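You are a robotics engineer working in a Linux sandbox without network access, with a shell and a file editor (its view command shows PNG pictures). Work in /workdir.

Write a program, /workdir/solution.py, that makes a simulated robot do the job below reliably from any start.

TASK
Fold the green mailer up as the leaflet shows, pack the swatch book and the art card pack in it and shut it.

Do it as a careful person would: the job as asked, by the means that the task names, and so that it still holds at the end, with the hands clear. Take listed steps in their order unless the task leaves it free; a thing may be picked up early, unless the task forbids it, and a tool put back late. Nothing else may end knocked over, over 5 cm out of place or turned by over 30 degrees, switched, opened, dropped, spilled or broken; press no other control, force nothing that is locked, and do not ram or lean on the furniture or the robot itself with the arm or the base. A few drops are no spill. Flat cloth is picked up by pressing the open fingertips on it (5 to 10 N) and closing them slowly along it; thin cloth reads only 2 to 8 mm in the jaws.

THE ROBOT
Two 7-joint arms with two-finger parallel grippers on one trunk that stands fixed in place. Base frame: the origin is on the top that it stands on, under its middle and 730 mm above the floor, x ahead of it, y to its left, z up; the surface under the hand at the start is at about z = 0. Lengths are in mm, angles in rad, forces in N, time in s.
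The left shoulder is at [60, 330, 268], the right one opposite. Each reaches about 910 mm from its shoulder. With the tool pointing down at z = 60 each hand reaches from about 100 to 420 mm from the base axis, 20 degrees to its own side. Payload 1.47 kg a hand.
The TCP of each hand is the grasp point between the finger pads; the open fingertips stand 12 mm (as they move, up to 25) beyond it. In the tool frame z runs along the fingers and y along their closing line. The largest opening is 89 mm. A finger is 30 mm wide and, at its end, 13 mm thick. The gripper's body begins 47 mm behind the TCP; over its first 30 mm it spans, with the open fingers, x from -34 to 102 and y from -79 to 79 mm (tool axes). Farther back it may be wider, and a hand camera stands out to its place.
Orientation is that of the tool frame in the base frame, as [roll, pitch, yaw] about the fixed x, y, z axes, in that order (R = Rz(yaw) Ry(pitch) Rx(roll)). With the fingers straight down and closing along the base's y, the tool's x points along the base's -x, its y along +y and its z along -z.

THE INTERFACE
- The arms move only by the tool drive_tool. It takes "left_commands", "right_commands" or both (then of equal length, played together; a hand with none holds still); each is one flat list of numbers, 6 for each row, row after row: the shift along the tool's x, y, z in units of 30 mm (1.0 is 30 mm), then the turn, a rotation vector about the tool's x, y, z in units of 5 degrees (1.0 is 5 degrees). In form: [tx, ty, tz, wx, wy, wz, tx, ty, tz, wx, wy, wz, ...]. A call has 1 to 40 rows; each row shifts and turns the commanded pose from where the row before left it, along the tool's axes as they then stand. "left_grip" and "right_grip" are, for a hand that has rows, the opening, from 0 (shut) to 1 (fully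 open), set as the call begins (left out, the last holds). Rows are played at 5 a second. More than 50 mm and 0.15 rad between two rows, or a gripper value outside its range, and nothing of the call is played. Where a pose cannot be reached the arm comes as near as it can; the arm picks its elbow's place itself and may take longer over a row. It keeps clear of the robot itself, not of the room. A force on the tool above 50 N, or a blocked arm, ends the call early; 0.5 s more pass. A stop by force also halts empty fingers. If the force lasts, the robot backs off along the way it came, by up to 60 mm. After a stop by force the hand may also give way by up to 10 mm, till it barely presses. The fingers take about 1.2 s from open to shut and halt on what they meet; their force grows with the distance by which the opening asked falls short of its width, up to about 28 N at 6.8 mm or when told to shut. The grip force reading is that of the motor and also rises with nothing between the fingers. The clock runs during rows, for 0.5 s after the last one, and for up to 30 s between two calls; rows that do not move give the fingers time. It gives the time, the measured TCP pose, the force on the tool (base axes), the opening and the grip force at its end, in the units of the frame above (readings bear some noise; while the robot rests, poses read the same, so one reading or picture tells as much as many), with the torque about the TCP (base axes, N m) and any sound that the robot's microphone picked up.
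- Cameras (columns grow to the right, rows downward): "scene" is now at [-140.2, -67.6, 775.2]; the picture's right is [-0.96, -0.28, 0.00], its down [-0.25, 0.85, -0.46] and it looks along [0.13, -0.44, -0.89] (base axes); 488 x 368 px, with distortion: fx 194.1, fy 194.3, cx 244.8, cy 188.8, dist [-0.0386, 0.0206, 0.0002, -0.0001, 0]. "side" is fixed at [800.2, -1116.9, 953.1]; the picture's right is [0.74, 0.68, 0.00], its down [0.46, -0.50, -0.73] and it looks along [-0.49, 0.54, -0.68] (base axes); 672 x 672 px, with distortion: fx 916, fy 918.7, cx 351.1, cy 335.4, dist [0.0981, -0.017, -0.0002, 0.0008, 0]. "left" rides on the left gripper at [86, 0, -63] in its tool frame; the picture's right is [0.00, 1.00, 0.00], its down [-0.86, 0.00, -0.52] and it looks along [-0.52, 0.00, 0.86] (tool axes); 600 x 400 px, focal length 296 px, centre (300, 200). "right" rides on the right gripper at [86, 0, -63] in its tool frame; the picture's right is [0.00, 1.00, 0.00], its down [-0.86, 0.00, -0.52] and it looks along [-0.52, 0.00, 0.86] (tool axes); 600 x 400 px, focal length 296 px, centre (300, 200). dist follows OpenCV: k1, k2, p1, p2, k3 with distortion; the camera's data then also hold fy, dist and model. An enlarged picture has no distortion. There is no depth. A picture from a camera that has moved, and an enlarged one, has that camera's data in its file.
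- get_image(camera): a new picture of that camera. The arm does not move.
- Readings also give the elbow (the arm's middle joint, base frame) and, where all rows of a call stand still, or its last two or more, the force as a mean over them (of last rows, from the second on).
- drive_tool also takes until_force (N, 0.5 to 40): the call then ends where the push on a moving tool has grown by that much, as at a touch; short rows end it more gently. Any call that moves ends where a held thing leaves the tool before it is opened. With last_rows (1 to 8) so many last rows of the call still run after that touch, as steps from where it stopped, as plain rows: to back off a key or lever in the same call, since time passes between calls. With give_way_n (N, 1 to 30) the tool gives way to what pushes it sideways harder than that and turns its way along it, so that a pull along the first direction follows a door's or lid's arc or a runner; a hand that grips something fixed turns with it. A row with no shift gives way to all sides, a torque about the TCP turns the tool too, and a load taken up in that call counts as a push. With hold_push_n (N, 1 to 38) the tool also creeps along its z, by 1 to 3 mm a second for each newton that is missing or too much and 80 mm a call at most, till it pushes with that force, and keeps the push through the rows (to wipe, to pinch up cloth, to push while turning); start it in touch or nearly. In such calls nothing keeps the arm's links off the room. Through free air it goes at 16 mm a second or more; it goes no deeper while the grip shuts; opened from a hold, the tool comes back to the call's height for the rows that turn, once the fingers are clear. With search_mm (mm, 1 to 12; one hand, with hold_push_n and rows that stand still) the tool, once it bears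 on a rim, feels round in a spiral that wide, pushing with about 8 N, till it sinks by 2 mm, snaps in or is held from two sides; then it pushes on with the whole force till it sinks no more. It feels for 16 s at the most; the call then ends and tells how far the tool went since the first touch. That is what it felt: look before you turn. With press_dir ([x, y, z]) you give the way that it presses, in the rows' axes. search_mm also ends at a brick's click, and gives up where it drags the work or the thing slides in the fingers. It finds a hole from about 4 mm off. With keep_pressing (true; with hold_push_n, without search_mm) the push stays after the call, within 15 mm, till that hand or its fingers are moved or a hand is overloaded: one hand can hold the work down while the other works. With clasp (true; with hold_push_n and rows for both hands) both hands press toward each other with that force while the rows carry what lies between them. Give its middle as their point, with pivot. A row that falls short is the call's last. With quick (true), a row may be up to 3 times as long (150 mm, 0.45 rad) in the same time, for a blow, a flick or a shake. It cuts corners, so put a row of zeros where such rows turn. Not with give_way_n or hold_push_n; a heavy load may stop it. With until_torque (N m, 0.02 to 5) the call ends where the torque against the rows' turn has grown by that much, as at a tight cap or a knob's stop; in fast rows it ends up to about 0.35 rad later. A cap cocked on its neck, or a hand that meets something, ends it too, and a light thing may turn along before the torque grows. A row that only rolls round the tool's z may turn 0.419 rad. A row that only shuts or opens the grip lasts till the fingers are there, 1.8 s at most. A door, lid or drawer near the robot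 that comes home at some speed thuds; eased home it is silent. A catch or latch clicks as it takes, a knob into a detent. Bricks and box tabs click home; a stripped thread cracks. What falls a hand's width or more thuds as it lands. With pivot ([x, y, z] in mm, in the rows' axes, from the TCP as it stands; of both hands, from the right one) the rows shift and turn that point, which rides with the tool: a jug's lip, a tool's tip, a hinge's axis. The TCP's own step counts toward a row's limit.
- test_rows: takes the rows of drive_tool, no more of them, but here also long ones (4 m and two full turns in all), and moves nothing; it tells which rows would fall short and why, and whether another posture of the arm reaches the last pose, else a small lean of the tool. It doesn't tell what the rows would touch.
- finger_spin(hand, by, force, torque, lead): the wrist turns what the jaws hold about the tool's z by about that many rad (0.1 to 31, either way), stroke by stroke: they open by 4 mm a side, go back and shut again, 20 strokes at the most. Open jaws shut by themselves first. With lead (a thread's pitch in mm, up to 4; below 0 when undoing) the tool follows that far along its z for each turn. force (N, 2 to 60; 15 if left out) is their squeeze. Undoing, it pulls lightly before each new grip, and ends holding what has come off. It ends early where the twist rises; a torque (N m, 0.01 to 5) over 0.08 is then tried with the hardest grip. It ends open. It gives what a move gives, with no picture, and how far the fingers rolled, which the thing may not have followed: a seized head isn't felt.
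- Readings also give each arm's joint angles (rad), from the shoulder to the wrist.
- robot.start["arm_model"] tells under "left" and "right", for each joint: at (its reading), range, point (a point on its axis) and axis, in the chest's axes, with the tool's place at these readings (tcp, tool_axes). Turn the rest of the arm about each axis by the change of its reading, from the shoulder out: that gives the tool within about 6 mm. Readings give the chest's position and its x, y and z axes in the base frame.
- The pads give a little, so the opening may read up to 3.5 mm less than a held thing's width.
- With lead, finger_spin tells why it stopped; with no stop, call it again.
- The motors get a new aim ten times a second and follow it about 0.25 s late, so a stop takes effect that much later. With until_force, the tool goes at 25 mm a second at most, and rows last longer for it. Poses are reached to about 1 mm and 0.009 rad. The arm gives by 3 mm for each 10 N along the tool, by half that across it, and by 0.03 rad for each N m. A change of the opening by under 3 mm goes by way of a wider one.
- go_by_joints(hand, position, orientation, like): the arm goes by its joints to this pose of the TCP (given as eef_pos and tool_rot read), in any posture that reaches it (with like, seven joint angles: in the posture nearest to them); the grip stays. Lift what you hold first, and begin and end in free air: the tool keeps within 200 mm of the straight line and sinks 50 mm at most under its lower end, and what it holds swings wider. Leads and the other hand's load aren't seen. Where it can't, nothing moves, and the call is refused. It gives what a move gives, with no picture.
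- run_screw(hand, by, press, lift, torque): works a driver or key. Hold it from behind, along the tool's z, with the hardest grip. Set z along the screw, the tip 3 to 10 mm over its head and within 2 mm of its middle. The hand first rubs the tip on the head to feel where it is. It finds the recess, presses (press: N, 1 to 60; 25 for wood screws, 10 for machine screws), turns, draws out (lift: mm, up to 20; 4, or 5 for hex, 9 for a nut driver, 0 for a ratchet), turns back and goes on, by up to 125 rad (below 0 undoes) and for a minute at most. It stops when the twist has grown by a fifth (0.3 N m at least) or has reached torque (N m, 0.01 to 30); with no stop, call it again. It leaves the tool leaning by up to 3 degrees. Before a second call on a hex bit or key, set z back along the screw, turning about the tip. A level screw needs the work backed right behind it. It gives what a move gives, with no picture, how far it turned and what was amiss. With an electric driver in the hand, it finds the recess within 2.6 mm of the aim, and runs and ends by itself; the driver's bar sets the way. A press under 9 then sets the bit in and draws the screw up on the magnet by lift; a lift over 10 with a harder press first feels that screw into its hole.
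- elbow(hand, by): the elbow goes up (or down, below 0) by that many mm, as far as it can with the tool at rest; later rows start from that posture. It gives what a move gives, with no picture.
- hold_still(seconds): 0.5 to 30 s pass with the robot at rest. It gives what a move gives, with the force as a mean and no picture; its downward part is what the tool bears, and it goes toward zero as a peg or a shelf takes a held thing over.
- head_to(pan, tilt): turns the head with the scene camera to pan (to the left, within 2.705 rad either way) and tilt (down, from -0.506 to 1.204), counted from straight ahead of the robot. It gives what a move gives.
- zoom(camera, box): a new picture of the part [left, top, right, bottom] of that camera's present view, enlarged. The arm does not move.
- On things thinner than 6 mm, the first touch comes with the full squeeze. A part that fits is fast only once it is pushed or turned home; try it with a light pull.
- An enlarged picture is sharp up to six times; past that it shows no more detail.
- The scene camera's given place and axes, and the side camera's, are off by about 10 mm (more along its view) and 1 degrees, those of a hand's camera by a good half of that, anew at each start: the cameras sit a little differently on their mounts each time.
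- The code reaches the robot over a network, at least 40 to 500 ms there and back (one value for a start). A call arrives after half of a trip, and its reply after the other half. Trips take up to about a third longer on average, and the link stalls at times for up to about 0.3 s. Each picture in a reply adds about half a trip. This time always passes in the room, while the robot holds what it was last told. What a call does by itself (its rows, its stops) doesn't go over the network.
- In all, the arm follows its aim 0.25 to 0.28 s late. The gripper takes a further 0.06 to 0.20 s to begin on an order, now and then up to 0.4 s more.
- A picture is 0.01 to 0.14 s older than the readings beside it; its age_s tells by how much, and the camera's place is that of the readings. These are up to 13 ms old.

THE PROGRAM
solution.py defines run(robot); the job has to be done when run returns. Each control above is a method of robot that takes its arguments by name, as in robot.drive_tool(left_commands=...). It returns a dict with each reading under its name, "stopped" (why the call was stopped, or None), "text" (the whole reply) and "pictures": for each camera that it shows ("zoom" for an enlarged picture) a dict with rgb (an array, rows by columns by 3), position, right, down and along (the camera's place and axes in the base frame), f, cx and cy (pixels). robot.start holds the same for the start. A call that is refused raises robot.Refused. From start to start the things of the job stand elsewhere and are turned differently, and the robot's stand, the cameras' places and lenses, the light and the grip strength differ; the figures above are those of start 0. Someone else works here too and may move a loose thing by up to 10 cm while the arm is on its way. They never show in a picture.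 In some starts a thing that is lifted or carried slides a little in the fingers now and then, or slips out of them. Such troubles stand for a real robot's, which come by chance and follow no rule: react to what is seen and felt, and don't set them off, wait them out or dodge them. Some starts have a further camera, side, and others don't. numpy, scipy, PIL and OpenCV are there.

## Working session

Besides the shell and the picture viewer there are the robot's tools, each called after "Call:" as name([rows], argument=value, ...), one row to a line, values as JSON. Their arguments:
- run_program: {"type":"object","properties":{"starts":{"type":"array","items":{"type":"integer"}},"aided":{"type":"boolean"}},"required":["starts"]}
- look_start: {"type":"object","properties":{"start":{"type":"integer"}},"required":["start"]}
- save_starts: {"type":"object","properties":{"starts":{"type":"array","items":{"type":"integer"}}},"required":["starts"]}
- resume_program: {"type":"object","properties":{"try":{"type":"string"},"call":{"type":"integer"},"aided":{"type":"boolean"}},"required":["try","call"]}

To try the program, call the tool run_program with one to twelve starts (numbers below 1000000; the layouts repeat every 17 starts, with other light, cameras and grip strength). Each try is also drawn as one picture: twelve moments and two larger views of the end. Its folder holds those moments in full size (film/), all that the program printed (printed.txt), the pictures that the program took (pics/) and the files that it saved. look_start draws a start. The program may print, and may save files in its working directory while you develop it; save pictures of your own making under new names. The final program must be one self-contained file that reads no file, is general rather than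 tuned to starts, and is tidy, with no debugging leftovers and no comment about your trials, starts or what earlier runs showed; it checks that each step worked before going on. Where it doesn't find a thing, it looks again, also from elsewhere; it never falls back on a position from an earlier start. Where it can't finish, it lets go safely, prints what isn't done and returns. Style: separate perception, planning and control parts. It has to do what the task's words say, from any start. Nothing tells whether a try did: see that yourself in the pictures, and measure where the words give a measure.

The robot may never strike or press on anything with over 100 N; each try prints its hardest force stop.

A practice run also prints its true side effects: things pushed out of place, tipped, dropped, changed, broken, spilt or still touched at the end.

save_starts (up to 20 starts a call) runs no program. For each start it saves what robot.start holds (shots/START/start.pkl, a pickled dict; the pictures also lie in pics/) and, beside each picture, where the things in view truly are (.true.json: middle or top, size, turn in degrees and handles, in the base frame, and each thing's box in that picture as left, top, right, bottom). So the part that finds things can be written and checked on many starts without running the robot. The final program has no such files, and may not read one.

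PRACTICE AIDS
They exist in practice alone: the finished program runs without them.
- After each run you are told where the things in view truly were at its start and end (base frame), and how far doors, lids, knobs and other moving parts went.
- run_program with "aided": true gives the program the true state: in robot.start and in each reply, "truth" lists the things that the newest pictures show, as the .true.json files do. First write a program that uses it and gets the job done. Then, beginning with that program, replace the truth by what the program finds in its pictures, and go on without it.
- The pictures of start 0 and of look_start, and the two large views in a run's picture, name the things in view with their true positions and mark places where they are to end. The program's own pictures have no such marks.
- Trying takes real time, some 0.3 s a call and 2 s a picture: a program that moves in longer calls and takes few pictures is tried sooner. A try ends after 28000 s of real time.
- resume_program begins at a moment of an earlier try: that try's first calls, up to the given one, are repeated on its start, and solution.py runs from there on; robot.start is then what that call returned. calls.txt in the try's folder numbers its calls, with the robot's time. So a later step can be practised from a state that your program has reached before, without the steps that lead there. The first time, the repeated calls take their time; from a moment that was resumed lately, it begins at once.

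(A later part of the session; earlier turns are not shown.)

Call:
run_program(starts=[0,2,3,7,9,10,15,22], aided=true)

```text
start 0: the program ran to its end; ended at 1110 s after 576 calls; force stops 0; side effects: none; picture: runs/080_start0/film.png
truly, at the start (base frame, mm): green mailer middle [239.0, -383.0, 2.0], turned 114.0 degrees; swatch book middle [101.0, -643.0, 9.0], turned -60.0 degrees; green mailer inside top [235.0, -384.0, 3.0], turned 114.0 degrees; art card pack middle [17.0, -121.0, 9.0], turned 112.0 degrees; green mailer left lid wing middle [125.0, -541.0, 2.0], turned to 0.0 degrees (shut 90.0, open 0.0); green mailer tuck flap middle [13.0, -482.0, 2.0], turned to -0.0 degrees (shut 90.0, open 0.0); green mailer left back ear middle [207.0, -516.0, 2.0], turned to 0.0 degrees (shut 90.0, open 0.0); green mailer lid middle [86.0, -450.0, 2.0], turned to -0.0 degrees (shut 90.0, open 0.0); green mailer right front ear middle [271.0, -250.0, 2.0], turned to -0.0 degrees (shut 90.0, open 0.0); green mailer left inner wall middle [314.0, -553.0, 2.0], turned to 0.0 degrees (shut 90.0, open 0.0); green mailer left wall top middle [301.0, -523.0, 2.0], turned to 0.0 degrees (shut 90.0, open 0.0); green mailer left outer wall middle [287.0, -492.0, 2.0], turned to -0.0 degrees (shut 90.0, open 0.0); green mailer back wall middle [161.0, -417.0, 2.0], turned to -0.0 degrees (shut 90.0, open 0.0); green mailer front wall middle [316.0, -349.0, 2.0], turned to 0.0 degrees (shut 90.0, open 0.0); mailer leaflet middle [-201.0, -443.0, 133.0], turned 88.0 degrees; green mailer right inner wall middle [164.0, -213.0, 2.0], turned to 0.0 degrees (shut 90.0, open 0.0)
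truly, at the end (base frame, mm): green mailer middle [212.0, -27.0, 2.0], turned 75.0 degrees; swatch book middle [257.0, 290.0, 9.0], turned 0.0 degrees; green mailer inside top [209.0, -26.0, 3.0], turned 75.0 degrees; art card pack middle [255.0, 365.0, 9.0], turned -180.0 degrees; green mailer right lid wing middle [170.0, 87.0, 114.0], turned to 1.4 degrees (shut 90.0, open 0.0); green mailer tuck flap middle [136.0, -6.0, 192.0], turned to 0.8 degrees (shut 90.0, open 0.0); green mailer right inner wall middle [240.0, 71.0, 72.0], turned to 66.2 degrees (shut 90.0, open 0.0); green mailer right wall top middle [246.0, 95.0, 53.0], turned to 29.1 degrees (shut 90.0, open 0.0); green mailer left lid wing middle [117.0, -104.0, 114.0], turned to 0.1 degrees (shut 90.0, open 0.0); green mailer left front ear middle [245.0, -149.0, 29.0], turned to -0.8 degrees (shut 90.0, open 0.0); green mailer right front ear middle [274.0, 45.0, 37.0], turned to 88.1 degrees (shut 90.0, open 0.0); green mailer lid middle [143.0, -8.0, 113.0], turned to 5.7 degrees (shut 90.0, open 0.0); green mailer front wall middle [274.0, -44.0, 30.0], turned to 71.4 degrees (shut 90.0, open 0.0); green mailer right outer wall middle [241.0, 76.0, 26.0], turned to 51.7 degrees (shut 90.0, open 0.0); green mailer right back ear middle [200.0, 69.0, 35.0], turned to 79.1 degrees (shut 90.0, open 0.0); green mailer left outer wall middle [181.0, -142.0, 2.0], turned to 0.5 degrees (shut 90.0, open 0.0)
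truly, parts that move: green mailer left lid wing turns from 90 (shut) to 0 (open) degrees: 0 at the start, 0 to 0.2 on the way, 0.1 at the end; green mailer tuck flap turns from 90 (shut) to 0 (open) degrees: -0 at the start, -0 to 1.1 on the way, 0.8 at the end; green mailer left back ear turns from 90 (shut) to 0 (open) degrees: 0 at the start, -36.1 to 0.2 on the way, -14.1 at the end; green mailer lid turns from 90 (shut) to 0 (open) degrees: -0 at the start, -0.2 to 9.1 on the way, 5.7 at the end; green mailer right front ear turns from 90 (shut) to 0 (open) degrees: -0 at the start, -3.4 to 169.9 on the way, 88.1 at the end; green mailer left inner wall turns from 90 (shut) to 0 (open) degrees: 0 at the start, 0 to 1.3 on the way, 1 at the end; green mailer left wall top turns from 90 (shut) to 0 (open) degrees: 0 at the start, -0.6 to 2.9 on the way, 0.9 at the end; green mailer left outer wall turns from 90 (shut) to 0 (open) degrees: -0 at the start, -0 to 2.8 on the way, 0.5 at the end
Trying to put the things aside: the left hand fell short.
Trying to put the things aside: stopped in row 29 (left hand): the arm was blocked (forearm on something outside).
Trying to roll the left side in: the outer left panel stands at 41 degrees.
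Trying to roll the left side in: the outer left panel stands at 40 degrees.
Trying to roll the left side in: the outer left panel stands at 51 degrees.
Not done: roll the left side in; fold the right ears in; raise the right side flap; roll the right side in; pack the swatch book; pack the a
1919s 576 calls cpu 237

start 2: the program ran to its end; ended at 774 s after 441 calls; force stops 0; side effects: none; picture: runs/080_start2/film.png
truly, at the start (base frame, mm): green mailer middle [247.0, -350.0, 2.0], turned 86.0 degrees; swatch book middle [134.0, -732.0, 9.0], turned 7.0 degrees; green mailer inside top [243.0, -350.0, 3.0], turned 86.0 degrees; art card pack middle [139.0, -112.0, 9.0], turned 8.0 degrees; green mailer right inner wall middle [259.0, -165.0, 2.0], turned to 0.0 degrees (shut 90.0, open 0.0); green mailer right front ear middle [337.0, -248.0, 2.0], turned to -0.0 degrees (shut 90.0, open 0.0); green mailer right wall top middle [257.0, -198.0, 2.0], turned to 0.0 degrees (shut 90.0, open 0.0); green mailer right outer wall middle [254.0, -232.0, 2.0], turned to -0.0 degrees (shut 90.0, open 0.0); green mailer left inner wall middle [234.0, -536.0, 2.0], turned to 0.0 degrees (shut 90.0, open 0.0); green mailer left wall top middle [236.0, -503.0, 2.0], turned to 0.0 degrees (shut 90.0, open 0.0); green mailer front wall middle [331.0, -356.0, 2.0], turned to 0.0 degrees (shut 90.0, open 0.0); green mailer left back ear middle [156.0, -453.0, 2.0], turned to 0.0 degrees (shut 90.0, open 0.0); green mailer left lid wing middle [73.0, -439.0, 2.0], turned to 0.0 degrees (shut 90.0, open 0.0); green mailer right back ear middle [171.0, -237.0, 2.0], turned to 0.0 degrees (shut 90.0, open 0.0); green mailer left outer wall middle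 [239.0, -469.0, 2.0], turned to -0.0 degrees (shut 90.0, open 0.0)
truly, at the end (base frame, mm): green mailer middle [208.0, -28.0, 2.0], turned 74.0 degrees; swatch book middle [134.0, -732.0, 9.0], turned 7.0 degrees; green mailer inside top [204.0, -27.0, 3.0], turned 74.0 degrees; art card pack middle [261.0, 289.0, 9.0], turned 2.0 degrees; green mailer tuck flap middle [143.0, -9.0, 193.0], turned to 0.8 degrees (shut 90.0, open 0.0); green mailer right lid wing middle [171.0, 86.0, 114.0], turned to 1.4 degrees (shut 90.0, open 0.0); green mailer right inner wall middle [239.0, 82.0, 69.0], turned to 69.7 degrees (shut 90.0, open 0.0); green mailer right wall top middle [245.0, 102.0, 45.0], turned to 26.2 degrees (shut 90.0, open 0.0); green mailer left lid wing middle [117.0, -105.0, 114.0], turned to 0.2 degrees (shut 90.0, open 0.0); green mailer left front ear middle [240.0, -150.0, 29.0], turned to -0.8 degrees (shut 90.0, open 0.0); green mailer right front ear middle [271.0, 43.0, 37.0], turned to 89.7 degrees (shut 90.0, open 0.0); green mailer lid middle [144.0, -10.0, 114.0], turned to 9.8 degrees (shut 90.0, open 0.0); green mailer front wall middle [270.0, -45.0, 30.0], turned to 69.3 degrees (shut 90.0, open 0.0); green mailer right outer wall middle [238.0, 79.0, 22.0], turned to 41.5 degrees (shut 90.0, open 0.0); green mailer right back ear middle [197.0, 69.0, 35.0], turned to 78.1 degrees (shut 90.0, open 0.0); green mailer left outer wall middle [175.0, -142.0, 2.0], turned to 0.4 degrees (shut 90.0, open 0.0)
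truly, parts that move: green mailer right inner wall turns from 90 (shut) to 0 (open) degrees: 0 at the start, 0 to 117.3 on the way, 69.7 at the end; green mailer right front ear turns from 90 (shut) to 0 (open) degrees: -0 at the start, -4.9 to 172 on the way, 89.7 at the end; green mailer right wall top turns from 90 (shut) to 0 (open) degrees: 0 at the start, -0.2 to 68.9 on the way, 26.2 at the end; green mailer right outer wall turns from 90 (shut) to 0 (open) degrees: -0 at the start, -0 to 90.4 on the way, 41.5 at the end; green mailer left inner wall turns from 90 (shut) to 0 (open) degrees: 0 at the start, 0 to 1.8 on the way, 1 at the end; green mailer left wall top turns from 90 (shut) to 0 (open) degrees: 0 at the start, -0.6 to 2.5 on the way, 0.9 at the end; green mailer front wall turns from 90 (shut) to 0 (open) degrees: 0 at the start, 0 to 137.9 on the way, 69.3 at the end; green mailer left back ear turns from 90 (shut) to 0 (open) degrees: 0 at the start, -35.3 to 0.1 on the way, -12.8 at the end
Trying to put the things aside: the art card pack has been moved.
Trying to roll the left side in: the outer left panel stands at 41 degrees.
Trying to roll the left side in: the outer left panel stands at 40 degrees.
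Trying to roll the left side in: the outer left panel stands at 41 degrees.
Not done: roll the left side in; fold the right ears in; raise the right side flap; roll the right side in; pack the swatch book; pack the a
1354s 441 calls cpu 138

start 3: the program ran to its end; ended at 1169 s after 589 calls; force stops 0; side effects: none; picture: runs/080_start3/film.png
truly, at the start (base frame, mm): green mailer middle [265.0, -272.0, 2.0], turned 84.0 degrees; swatch book middle [247.0, -612.0, 9.0], turned -96.0 degrees; green mailer inside top [261.0, -271.0, 3.0], turned 84.0 degrees; art card pack middle [94.0, -49.0, 9.0], turned 80.0 degrees; green mailer right front ear middle [359.0, -173.0, 2.0], turned to -0.0 degrees (shut 90.0, open 0.0); green mailer right inner wall middle [285.0, -87.0, 2.0], turned to 0.0 degrees (shut 90.0, open 0.0); green mailer right wall top middle [281.0, -120.0, 2.0], turned to 0.0 degrees (shut 90.0, open 0.0); green mailer right outer wall middle [278.0, -154.0, 2.0], turned to -0.0 degrees (shut 90.0, open 0.0); green mailer front wall middle [349.0, -281.0, 2.0], turned to -0.0 degrees (shut 90.0, open 0.0); green mailer right back ear middle [194.0, -155.0, 2.0], turned to 0.0 degrees (shut 90.0, open 0.0); green mailer back wall middle [181.0, -263.0, 2.0], turned to -0.0 degrees (shut 90.0, open 0.0); green mailer left front ear middle [336.0, -389.0, 2.0], turned to -0.0 degrees (shut 90.0, open 0.0); green mailer right lid wing middle [109.0, -155.0, 2.0], turned to 0.0 degrees (shut 90.0, open 0.0); green mailer left outer wall middle [252.0, -390.0, 2.0], turned to -0.0 degrees (shut 90.0, open 0.0)
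truly, at the end (base frame, mm): green mailer middle [245.0, -75.0, 2.0], turned 90.0 degrees; swatch book middle [241.0, -37.0, 12.0], turned 4.0 degrees; green mailer inside top [241.0, -75.0, 3.0], turned 90.0 degrees; art card pack middle [239.0, -110.0, 12.0], turned -180.0 degrees; green mailer left wall top middle [246.0, -161.0, 62.0], turned to 92.1 degrees (shut 90.0, open 0.0); green mailer lid middle [245.0, -75.0, 60.0], turned to 91.3 degrees (shut 90.0, open 0.0); green mailer left front ear middle [278.0, -160.0, 32.0], turned to 89.4 degrees (shut 90.0, open 0.0); green mailer left lid wing middle [245.0, -153.0, 38.0], turned to 89.0 degrees (shut 90.0, open 0.0); green mailer left outer wall middle [246.0, -164.0, 32.0], turned to 89.6 degrees (shut 90.0, open 0.0); green mailer left inner wall middle [246.0, -157.0, 32.0], turned to 87.2 degrees (shut 90.0, open 0.0); green mailer front wall middle [301.0, -75.0, 32.0], turned to 86.7 degrees (shut 90.0, open 0.0); green mailer tuck flap middle [297.0, -75.0, 31.0], turned to 88.3 degrees (shut 90.0, open 0.0); green mailer left back ear middle [216.0, -161.0, 30.0], turned to 89.5 degrees (shut 90.0, open 0.0); green mailer right wall top middle [245.0, 10.0, 63.0], turned to 87.3 degrees (shut 90.0, open 0.0); green mailer right front ear middle [277.0, 10.0, 32.0], turned to 89.4 degrees (shut 90.0, open 0.0); green mailer back wall middle [192.0, -76.0, 32.0], turned to 91.3 degrees (shut 90.0, open 0.0)
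truly, parts that move: green mailer right front ear turns from 90 (shut) to 0 (open) degrees: -0 at the start, -2.4 to 170.9 on the way, 89.4 at the end; green mailer right inner wall turns from 90 (shut) to 0 (open) degrees: 0 at the start, 0 to 103.2 on the way, 92.1 at the end; green mailer right wall top turns from 90 (shut) to 0 (open) degrees: 0 at the start, -0.1 to 90 on the way, 87.3 at the end; green mailer right outer wall turns from 90 (shut) to 0 (open) degrees: -0 at the start, -0 to 90.5 on the way, 89.5 at the end; green mailer front wall turns from 90 (shut) to 0 (open) degrees: -0 at the start, -0 to 137.3 on the way, 86.7 at the end; green mailer right back ear turns from 90 (shut) to 0 (open) degrees: 0 at the start, -39 to 154.4 on the way, 89.5 at the end; green mailer back wall turns from 90 (shut) to 0 (open) degrees: -0 at the start, -0 to 152.5 on the way, 91.3 at the end; green mailer left front ear turns from 90 (shut) to 0 (open) degrees: -0 at the start, -2.4 to 170.9 on the way, 89.4 at the end
Trying to roll the right side in: the outer right panel stands at 40 degrees.
Trying to pack the art card pack: the art card pack does not go down to its place.
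The mailer is folded, packed and shut.
2039s 589 calls cpu 165

start 7: the program ran to its end; ended at 685 s after 375 calls; force stops 0; side effects: none; picture: runs/080_start7/film.png
truly, at the start (base frame, mm): green mailer middle [214.0, -49.0, 2.0], turned 119.0 degrees; swatch book middle [284.0, -487.0, 9.0], turned -60.0 degrees; green mailer inside top [211.0, -51.0, 3.0], turned 119.0 degrees; art card pack middle [18.0, 129.0, 9.0], turned 39.0 degrees; pan tray leaflet middle [-206.0, -840.0, 393.0], turned -90.0 degrees; green mailer left front ear middle [340.0, -103.0, 2.0], turned to -0.0 degrees (shut 90.0, open 0.0); green mailer front wall middle [287.0, -8.0, 2.0], turned to 0.0 degrees (shut 90.0, open 0.0); green mailer left outer wall middle [272.0, -153.0, 2.0], turned to -0.0 degrees (shut 90.0, open 0.0); green mailer left wall top middle [289.0, -182.0, 2.0], turned to 0.0 degrees (shut 90.0, open 0.0); green mailer left inner wall middle [305.0, -211.0, 2.0], turned to 0.0 degrees (shut 90.0, open 0.0); green mailer right front ear middle [233.0, 86.0, 2.0], turned to -0.0 degrees (shut 90.0, open 0.0)
truly, at the end (base frame, mm): green mailer middle [209.0, -26.0, 2.0], turned 74.0 degrees; swatch book middle [284.0, -487.0, 9.0], turned -60.0 degrees; green mailer inside top [205.0, -25.0, 3.0], turned 74.0 degrees; art card pack middle [262.0, 290.0, 9.0], turned 0.0 degrees; green mailer right lid wing middle [165.0, 90.0, 114.0], turned to 1.4 degrees (shut 90.0, open 0.0); green mailer right inner wall middle [240.0, 83.0, 66.0], turned to 72.3 degrees (shut 90.0, open 0.0); green mailer tuck flap middle [124.0, -2.0, 191.0], turned to 0.8 degrees (shut 90.0, open 0.0); green mailer right wall top middle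 [246.0, 104.0, 45.0], turned to 28.7 degrees (shut 90.0, open 0.0); green mailer left front ear middle [241.0, -149.0, 28.0], turned to -1.0 degrees (shut 90.0, open 0.0); green mailer left lid wing middle [109.0, -101.0, 113.0], turned to 0.2 degrees (shut 90.0, open 0.0); green mailer right front ear middle [274.0, 45.0, 37.0], turned to 85.3 degrees (shut 90.0, open 0.0); green mailer front wall middle [271.0, -44.0, 30.0], turned to 67.9 degrees (shut 90.0, open 0.0); green mailer lid middle [137.0, -5.0, 113.0], turned to 0.9 degrees (shut 90.0, open 0.0); green mailer right outer wall middle [240.0, 81.0, 22.0], turned to 40.8 degrees (shut 90.0, open 0.0); green mailer right back ear middle [198.0, 70.0, 35.0], turned to 79.5 degrees (shut 90.0, open 0.0); green mailer left outer wall middle [176.0, -141.0, 2.0], turned to 0.3 degrees (shut 90.0, open 0.0)
truly, parts that move: green mailer left front ear turns from 90 (shut) to 0 (open) degrees: -0 at the start, -4.6 to 0.1 on the way, -1 at the end; green mailer front wall turns from 90 (shut) to 0 (open) degrees: 0 at the start, 0 to 137.8 on the way, 67.9 at the end; green mailer left outer wall turns from 90 (shut) to 0 (open) degrees: -0 at the start, -0 to 2.8 on the way, 0.3 at the end; green mailer left wall top turns from 90 (shut) to 0 (open) degrees: 0 at the start, -0.5 to 4.2 on the way, 0.9 at the end; green mailer left inner wall turns from 90 (shut) to 0 (open) degrees: 0 at the start, 0 to 0.6 on the way, 0.3 at the end; green mailer right front ear turns from 90 (shut) to 0 (open) degrees: -0 at the start, -4.6 to 165.4 on the way, 85.3 at the end; green mailer left lid wing turns from 90 (shut) to 0 (open) degrees: 0 at the start, 0 to 0.3 on the way, 0.2 at the end; green mailer left back ear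 turns from 90 (shut) to 0 (open) degrees: 0 at the start, -34.8 to 0.3 on the way, -13.2 at the end
Trying to roll the left side in: the outer left panel stands at 41 degrees.
Trying to roll the left side in: the outer left panel stands at 40 degrees.
Trying to roll the left side in: the outer left panel stands at 41 degrees.
Not done: roll the left side in; fold the right ears in; raise the right side flap; roll the right side in; pack the swatch book; pack the a
1259s 375 calls cpu 109

start 9: the program ran to its end; ended at 862 s after 424 calls; force stops 0; side effects: none; picture: runs/080_start9/film.png
truly, at the start (base frame, mm): green mailer middle [256.0, -192.0, 2.0], turned 78.0 degrees; swatch book middle [104.0, -594.0, 9.0], turned 49.0 degrees; green mailer inside top [253.0, -191.0, 3.0], turned 78.0 degrees; art card pack middle [38.0, 115.0, 9.0], turned 46.0 degrees; green mailer right front ear middle [360.0, -102.0, 2.0], turned to -0.0 degrees (shut 90.0, open 0.0); green mailer right inner wall middle [294.0, -10.0, 2.0], turned to 0.0 degrees (shut 90.0, open 0.0); green mailer right wall top middle [287.0, -42.0, 2.0], turned to 0.0 degrees (shut 90.0, open 0.0); green mailer right outer wall middle [281.0, -75.0, 2.0], turned to -0.0 degrees (shut 90.0, open 0.0); green mailer front wall middle [339.0, -209.0, 2.0], turned to 0.0 degrees (shut 90.0, open 0.0); pan tray leaflet middle [-206.0, -940.0, 393.0], turned -90.0 degrees; green mailer right back ear middle [197.0, -69.0, 2.0], turned to 0.0 degrees (shut 90.0, open 0.0); green mailer left front ear middle [316.0, -315.0, 2.0], turned to -0.0 degrees (shut 90.0, open 0.0); green mailer back wall middle [174.0, -175.0, 2.0], turned to -0.0 degrees (shut 90.0, open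 0.0); green mailer left outer wall middle [232.0, -308.0, 2.0], turned to -0.0 degrees (shut 90.0, open 0.0); easel leaflet middle [-206.0, -940.0, 83.0], turned -90.0 degrees; green mailer right lid wing middle [112.0, -61.0, 2.0], turned to 0.0 degrees (shut 90.0, open 0.0)
truly, at the end (base frame, mm): green mailer middle [236.0, 0.0, 2.0], turned 90.0 degrees; swatch book middle [104.0, -594.0, 9.0], turned 49.0 degrees; green mailer inside top [232.0, 0.0, 3.0], turned 90.0 degrees; art card pack middle [251.0, 289.0, 9.0], turned 0.0 degrees; green mailer tuck flap middle [169.0, 0.0, 194.0], turned to 0.8 degrees (shut 90.0, open 0.0); green mailer right lid wing middle [173.0, 99.0, 115.0], turned to 1.2 degrees (shut 90.0, open 0.0); green mailer left lid wing middle [174.0, -99.0, 115.0], turned to 0.1 degrees (shut 90.0, open 0.0); green mailer right wall top middle [235.0, 86.0, 63.0], turned to 88.6 degrees (shut 90.0, open 0.0); green mailer left wall top middle [236.0, -85.0, 63.0], turned to 89.8 degrees (shut 90.0, open 0.0); green mailer lid middle [173.0, 0.0, 115.0], turned to 2.6 degrees (shut 90.0, open 0.0); green mailer right front ear middle [267.0, 86.0, 32.0], turned to 89.4 degrees (shut 90.0, open 0.0); green mailer left front ear middle [268.0, -85.0, 32.0], turned to 89.4 degrees (shut 90.0, open 0.0); green mailer right outer wall middle [235.0, 89.0, 32.0], turned to 89.5 degrees (shut 90.0, open 0.0); green mailer left outer wall middle [236.0, -88.0, 32.0], turned to 89.5 degrees (shut 90.0, open 0.0); green mailer right inner wall middle [235.0, 82.0, 33.0], turned to 90.7 degrees (shut 90.0, open 0.0); green mailer left inner wall middle [236.0, -81.0, 33.0], turned to 89.5 degrees (shut 90.0, open 0.0)
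truly, parts that move: green mailer right front ear turns from 90 (shut) to 0 (open) degrees: -0 at the start, -4 to 169.6 on the way, 89.4 at the end; green mailer right inner wall turns from 90 (shut) to 0 (open) degrees: 0 at the start, 0 to 109.1 on the way, 90.7 at the end; green mailer right wall top turns from 90 (shut) to 0 (open) degrees: 0 at the start, -0.2 to 90.2 on the way, 88.6 at the end; green mailer right outer wall turns from 90 (shut) to 0 (open) degrees: -0 at the start, -0 to 90.4 on the way, 89.5 at the end; green mailer front wall turns from 90 (shut) to 0 (open) degrees: 0 at the start, 0 to 137.8 on the way, 87.6 at the end; green mailer right back ear turns from 90 (shut) to 0 (open) degrees: 0 at the start, -39.4 to 155.9 on the way, 89.4 at the end; green mailer left front ear turns from 90 (shut) to 0 (open) degrees: -0 at the start, -4 to 170.7 on the way, 89.4 at the end; green mailer back wall turns from 90 (shut) to 0 (open) degrees: -0 at the start, -0 to 152.7 on the way, 84.3 at the end
Trying to pack the swatch book: the swatch book is not where it was.
Trying to pack the swatch book: the swatch book is not where it was.
Trying to pack the swatch book: the swatch book is not where it was.
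Not done: pack the swatch book; pack the art card pack; fold the tuck flap; fold the left wing; fold the right wing; shut the lid; press the
1500s 424 calls cpu 163

start 10: the program ran to its end; ended at 810 s after 405 calls; force stops 0; side effects: none; picture: runs/080_start10/film.png
truly, at the start (base frame, mm): green mailer middle [250.0, -441.0, 2.0], turned 83.0 degrees; swatch book middle [116.0, -681.0, 9.0], turned -51.0 degrees; green mailer inside top [246.0, -440.0, 3.0], turned 83.0 degrees; art card pack middle [86.0, -160.0, 9.0], turned -85.0 degrees; green mailer left inner wall middle [228.0, -626.0, 2.0], turned to 0.0 degrees (shut 90.0, open 0.0); green mailer left back ear middle [154.0, -539.0, 2.0], turned to 0.0 degrees (shut 90.0, open 0.0); green mailer left lid wing middle [71.0, -520.0, 2.0], turned to 0.0 degrees (shut 90.0, open 0.0); green mailer left wall top middle [232.0, -593.0, 2.0], turned to 0.0 degrees (shut 90.0, open 0.0); green mailer left outer wall middle [236.0, -559.0, 2.0], turned to -0.0 degrees (shut 90.0, open 0.0); green mailer right inner wall middle [271.0, -256.0, 2.0], turned to 0.0 degrees (shut 90.0, open 0.0); green mailer left front ear middle [319.0, -559.0, 2.0], turned to -0.0 degrees (shut 90.0, open 0.0); green mailer lid middle [83.0, -421.0, 2.0], turned to -0.0 degrees (shut 90.0, open 0.0); green mailer right wall top middle [268.0, -289.0, 2.0], turned to 0.0 degrees (shut 90.0, open 0.0); green mailer back wall middle [166.0, -431.0, 2.0], turned to -0.0 degrees (shut 90.0, open 0.0); green mailer tuck flap middle [5.0, -412.0, 2.0], turned to -0.0 degrees (shut 90.0, open 0.0); green mailer right front ear middle [345.0, -343.0, 2.0], turned to -0.0 degrees (shut 90.0, open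 0.0)
truly, at the end (base frame, mm): green mailer middle [211.0, -28.0, 2.0], turned 74.0 degrees; swatch book middle [116.0, -681.0, 9.0], turned -51.0 degrees; green mailer inside top [207.0, -27.0, 3.0], turned 74.0 degrees; art card pack middle [255.0, 289.0, 9.0], turned -179.0 degrees; green mailer right lid wing middle [169.0, 87.0, 114.0], turned to 1.4 degrees (shut 90.0, open 0.0); green mailer tuck flap middle [130.0, -5.0, 192.0], turned to 0.8 degrees (shut 90.0, open 0.0); green mailer right inner wall middle [241.0, 80.0, 66.0], turned to 71.2 degrees (shut 90.0, open 0.0); green mailer right wall top middle [247.0, 103.0, 45.0], turned to 31.7 degrees (shut 90.0, open 0.0); green mailer left lid wing middle [115.0, -104.0, 114.0], turned to 0.1 degrees (shut 90.0, open 0.0); green mailer left front ear middle [243.0, -149.0, 29.0], turned to -0.8 degrees (shut 90.0, open 0.0); green mailer right front ear middle [273.0, 44.0, 37.0], turned to 89.2 degrees (shut 90.0, open 0.0); green mailer lid middle [142.0, -8.0, 114.0], turned to 0.5 degrees (shut 90.0, open 0.0); green mailer front wall middle [272.0, -45.0, 30.0], turned to 71.2 degrees (shut 90.0, open 0.0); green mailer right outer wall middle [241.0, 80.0, 22.0], turned to 40.9 degrees (shut 90.0, open 0.0); green mailer right back ear middle [201.0, 68.0, 34.0], turned to 78.9 degrees (shut 90.0, open 0.0); green mailer left outer wall middle [179.0, -142.0, 2.0], turned to 0.5 degrees (shut 90.0, open 0.0)
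truly, parts that move: green mailer left inner wall turns from 90 (shut) to 0 (open) degrees: 0 at the start, 0 to 2 on the way, 0.9 at the end; green mailer left back ear turns from 90 (shut) to 0 (open) degrees: 0 at the start, -36.7 to 0.3 on the way, -14.2 at the end; green mailer left lid wing turns from 90 (shut) to 0 (open) degrees: 0 at the start, 0 to 0.2 on the way, 0.1 at the end; green mailer left wall top turns from 90 (shut) to 0 (open) degrees: 0 at the start, -0.6 to 2.7 on the way, 0.9 at the end; green mailer left outer wall turns from 90 (shut) to 0 (open) degrees: -0 at the start, -0.1 to 2.7 on the way, 0.5 at the end; green mailer right inner wall turns from 90 (shut) to 0 (open) degrees: 0 at the start, 0 to 121.2 on the way, 71.2 at the end; green mailer left front ear turns from 90 (shut) to 0 (open) degrees: -0 at the start, -3.6 to 0.3 on the way, -0.8 at the end; green mailer lid turns from 90 (shut) to 0 (open) degrees: -0 at the start, -0 to 6.9 on the way, 0.5 at the end
Trying to roll the left side in: the outer left panel stands at 40 degrees.
Trying to roll the left side in: the outer left panel stands at 42 degrees.
Trying to roll the left side in: the outer left panel stands at 40 degrees.
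Not done: roll the left side in; fold the right ears in; raise the right side flap; roll the right side in; pack the swatch book; pack the a
1402s 405 calls cpu 131

start 15: the program ran to its end; ended at 1197 s after 574 calls; force stops 0; side effects: none; picture: runs/080_start15/film.png
truly, at the start (base frame, mm): green mailer middle [228.0, 437.0, 2.0], turned 77.0 degrees; swatch book middle [38.0, 677.0, 9.0], turned -161.0 degrees; green mailer inside top [224.0, 438.0, 3.0], turned 77.0 degrees; art card pack middle [88.0, 101.0, 9.0], turned 91.0 degrees; green mailer right lid wing middle [88.0, 572.0, 2.0], turned to 0.0 degrees (shut 90.0, open 0.0); green mailer right back ear middle [172.0, 562.0, 2.0], turned to 0.0 degrees (shut 90.0, open 0.0); green mailer left front ear middle [284.0, 312.0, 2.0], turned to -0.0 degrees (shut 90.0, open 0.0); green mailer right inner wall middle [271.0, 618.0, 2.0], turned to 0.0 degrees (shut 90.0, open 0.0); green mailer right wall top middle [263.0, 586.0, 2.0], turned to 0.0 degrees (shut 90.0, open 0.0); green mailer tuck flap middle [-12.0, 494.0, 2.0], turned to -0.0 degrees (shut 90.0, open 0.0); green mailer lid middle [65.0, 475.0, 2.0], turned to -0.0 degrees (shut 90.0, open 0.0); green mailer right outer wall middle [256.0, 553.0, 2.0], turned to -0.0 degrees (shut 90.0, open 0.0); green mailer left inner wall middle [185.0, 256.0, 2.0], turned to 0.0 degrees (shut 90.0, open 0.0); green mailer left wall top middle [193.0, 288.0, 2.0], turned to 0.0 degrees (shut 90.0, open 0.0); green mailer back wall middle [146.0, 456.0, 2.0], turned to -0.0 degrees (shut 90.0, open 0.0)
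truly, at the end (base frame, mm): green mailer middle [152.0, 76.0, 2.0], turned 90.0 degrees; swatch book middle [148.0, 121.0, 12.0], turned -179.0 degrees; green mailer inside top [148.0, 76.0, 3.0], turned 90.0 degrees; art card pack middle [149.0, 37.0, 12.0], turned 0.0 degrees; green mailer tuck flap middle [199.0, 76.0, 115.0], turned to 80.8 degrees (shut 90.0, open 0.0); green mailer right lid wing middle [154.0, 153.0, 81.0], turned to 88.0 degrees (shut 90.0, open 0.0); green mailer lid middle [139.0, 76.0, 97.0], turned to 47.2 degrees (shut 90.0, open 0.0); green mailer right wall top middle [152.0, 161.0, 62.0], turned to 93.9 degrees (shut 90.0, open 0.0); green mailer right front ear middle [184.0, 161.0, 32.0], turned to 89.5 degrees (shut 90.0, open 0.0); green mailer front wall middle [208.0, 76.0, 32.0], turned to 87.1 degrees (shut 90.0, open 0.0); green mailer right outer wall middle [152.0, 164.0, 32.0], turned to 89.6 degrees (shut 90.0, open 0.0); green mailer right inner wall middle [152.0, 157.0, 32.0], turned to 85.5 degrees (shut 90.0, open 0.0); green mailer left lid wing middle [154.0, 0.0, 81.0], turned to 93.0 degrees (shut 90.0, open 0.0); green mailer left wall top middle [153.0, -10.0, 63.0], turned to 88.7 degrees (shut 90.0, open 0.0); green mailer right back ear middle [123.0, 161.0, 30.0], turned to 89.5 degrees (shut 90.0, open 0.0); mailer leaflet middle [474.0, 472.0, 133.0], turned -85.0 degrees
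truly, parts that move: green mailer right lid wing turns from 90 (shut) to 0 (open) degrees: 0 at the start, 0 to 155 on the way, 88 at the end; green mailer right back ear turns from 90 (shut) to 0 (open) degrees: 0 at the start, -40.8 to 171.6 on the way, 89.5 at the end; green mailer left front ear turns from 90 (shut) to 0 (open) degrees: -0 at the start, -3.7 to 170.9 on the way, 89.5 at the end; green mailer right inner wall turns from 90 (shut) to 0 (open) degrees: 0 at the start, 0 to 101.9 on the way, 85.5 at the end; green mailer right wall top turns from 90 (shut) to 0 (open) degrees: 0 at the start, -0.7 to 95 on the way, 93.9 at the end; green mailer tuck flap turns from 90 (shut) to 0 (open) degrees: -0 at the start, -0 to 142.5 on the way, 80.8 at the end; green mailer lid turns from 90 (shut) to 0 (open) degrees: -0 at the start, -11 to 84.9 on the way, 47.2 at the end; green mailer right outer wall turns from 90 (shut) to 0 (open) degrees: -0 at the start, -0.1 to 90.5 on the way, 89.6 at the end
Trying to shut the lid: the lid panel stands at 47 degrees.
Trying to shut the lid: the lid panel stands at 49 degrees.
Trying to shut the lid: the lid panel stands at 47 degrees.
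Not done: shut the lid; press the lid home.
2044s 574 calls cpu 159

start 22: the program ran to its end; ended at 700 s after 381 calls; force stops 0; side effects: none; picture: runs/080_start22/film.png
truly, at the start (base frame, mm): green mailer middle [178.0, 61.0, 2.0], turned 126.0 degrees; swatch book middle [309.0, 342.0, 9.0], turned -54.0 degrees; green mailer inside top [175.0, 59.0, 3.0], turned 126.0 degrees; art card pack middle [288.0, -306.0, 9.0], turned -143.0 degrees; mailer leaflet middle [491.0, 11.0, 133.0], turned -97.0 degrees; green mailer left inner wall middle [287.0, -89.0, 2.0], turned to 0.0 degrees (shut 90.0, open 0.0); green mailer left wall top middle [268.0, -62.0, 2.0], turned to 0.0 degrees (shut 90.0, open 0.0); green mailer left front ear middle [309.0, 22.0, 2.0], turned to -0.0 degrees (shut 90.0, open 0.0); green mailer front wall middle [246.0, 111.0, 2.0], turned to 0.0 degrees (shut 90.0, open 0.0); green mailer right front ear middle [182.0, 198.0, 2.0], turned to -0.0 degrees (shut 90.0, open 0.0); green mailer left outer wall middle [248.0, -35.0, 2.0], turned to -0.0 degrees (shut 90.0, open 0.0); green mailer left back ear middle [174.0, -75.0, 2.0], turned to 0.0 degrees (shut 90.0, open 0.0); green mailer right outer wall middle [108.0, 158.0, 2.0], turned to -0.0 degrees (shut 90.0, open 0.0); green mailer right wall top middle [88.0, 185.0, 2.0], turned to 0.0 degrees (shut 90.0, open 0.0); green mailer back wall middle [109.0, 12.0, 2.0], turned to -0.0 degrees (shut 90.0, open 0.0); green mailer right inner wall middle [69.0, 212.0, 2.0], turned to 0.0 degrees (shut 90.0, open 0.0)
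truly, at the end (base frame, mm): green mailer middle [215.0, 25.0, 2.0], turned 107.0 degrees; swatch book middle [254.0, -290.0, 9.0], turned 180.0 degrees; green mailer inside top [211.0, 24.0, 3.0], turned 107.0 degrees; art card pack middle [254.0, -365.0, 9.0], turned -180.0 degrees; green mailer left inner wall middle [251.0, -92.0, 85.0], turned to 26.8 degrees (shut 90.0, open 0.0); green mailer left lid wing middle [171.0, -93.0, 113.0], turned to 0.5 degrees (shut 90.0, open 0.0); green mailer tuck flap middle [127.0, -2.0, 190.0], turned to 0.8 degrees (shut 90.0, open 0.0); green mailer left wall top middle [253.0, -97.0, 52.0], turned to 24.4 degrees (shut 90.0, open 0.0); mailer leaflet middle [503.0, 12.0, 133.0], turned -94.0 degrees; green mailer right front ear middle [245.0, 148.0, 29.0], turned to -0.6 degrees (shut 90.0, open 0.0); green mailer right lid wing middle [112.0, 97.0, 113.0], turned to 0.2 degrees (shut 90.0, open 0.0); green mailer left front ear middle [280.0, -44.0, 37.0], turned to 89.0 degrees (shut 90.0, open 0.0); green mailer front wall middle [277.0, 44.0, 30.0], turned to 69.6 degrees (shut 90.0, open 0.0); green mailer left outer wall middle [247.0, -78.0, 25.0], turned to 50.7 degrees (shut 90.0, open 0.0); green mailer lid middle [141.0, 2.0, 113.0], turned to 0.7 degrees (shut 90.0, open 0.0); green mailer left back ear middle [206.0, -71.0, 35.0], turned to 79.1 degrees (shut 90.0, open 0.0)
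truly, parts that move: green mailer left inner wall turns from 90 (shut) to 0 (open) degrees: 0 at the start, -0.1 to 117 on the way, 26.8 at the end; green mailer left wall top turns from 90 (shut) to 0 (open) degrees: 0 at the start, -0.1 to 69.6 on the way, 24.4 at the end; green mailer left front ear turns from 90 (shut) to 0 (open) degrees: -0 at the start, -3.2 to 171.5 on the way, 89 at the end; green mailer front wall turns from 90 (shut) to 0 (open) degrees: 0 at the start, 0 to 136.8 on the way, 69.6 at the end; green mailer right front ear turns from 90 (shut) to 0 (open) degrees: -0 at the start, -3.2 to -0 on the way, -0.6 at the end; green mailer left outer wall turns from 90 (shut) to 0 (open) degrees: -0 at the start, -0.7 to 90.4 on the way, 50.7 at the end; green mailer left back ear turns from 90 (shut) to 0 (open) degrees: 0 at the start, -35.1 to 154 on the way, 79.1 at the end; green mailer right outer wall turns from 90 (shut) to 0 (open) degrees: -0 at the start, -0 to 2.7 on the way, 0.6 at the end
Trying to roll the right side in: the outer right panel stands at 41 degrees.
Trying to roll the right side in: stopped (right hand): the held thing left the tool.
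Trying to roll the right side in: the outer right panel stands at 58 degrees.
Not done: roll the right side in; fold the left ears in; raise the left side flap; roll the left side in; pack the swatch book; pack the art
1294s 381 calls cpu 106
```

```bash
cd /workdir; ls; wc -l src/*.py dv/*.py; ls runs | tail -20; cat lg; cat mk
```

```text
L.py
dev.py
dv
ev.py
exp.py
lg
lib0.py
lib1.py
lib2.py
lib3.py
lib4.py
lib5.py
lib6.py
mk
model.py
mont.py
pics
pr
runs
s1.py
seq.py
shots
solution.py
src
src_076
start0
sw.py
t1.py
t2.py
t3.py
t4.py
t5.py
t6.py
t7.py
t8.py
tab.py
v
   122 src/00_geometry.py
   216 src/10_models.py
   106 src/20_views.py
   245 src/22_mailer_sight.py
   145 src/24_item_sight.py
   242 src/30_postures.py
   296 src/32_ways.py
   205 src/34_layout.py
   165 src/40_body.py
   148 src/42_sight.py
   171 src/44_hands.py
   365 src/50_steps.py
    36 src/60_job.py
   130 dv/aided.py
    21 dv/drag.py
    65 dv/dry.py
    17 dv/job_reach.py
    21 dv/job_survey.py
    27 dv/reach.py
     5 dv/res.py
     6 dv/sub.py
    21 dv/t_cal.py
    25 dv/t_fit.py
    18 dv/t_item.py
    29 dv/t_item2.py
   107 dv/tools.py
    19 dv/v_fit.py
    16 dv/x_drag.py
  2989 total
076_start6
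076_start7
077_start6
078_start6
079_start0
079_start1
079_start11
079_start13
079_start15
079_start4
079_start5
079_start7
080_start0
080_start10
080_start15
080_start2
080_start22
080_start3
080_start7
080_start9
for d in $(ls -d runs/$1*); do echo $d; grep "^==" $d/log.txt | cut -c4-${2:-200}; done
cat src/*.py "$@" > solution.py
```

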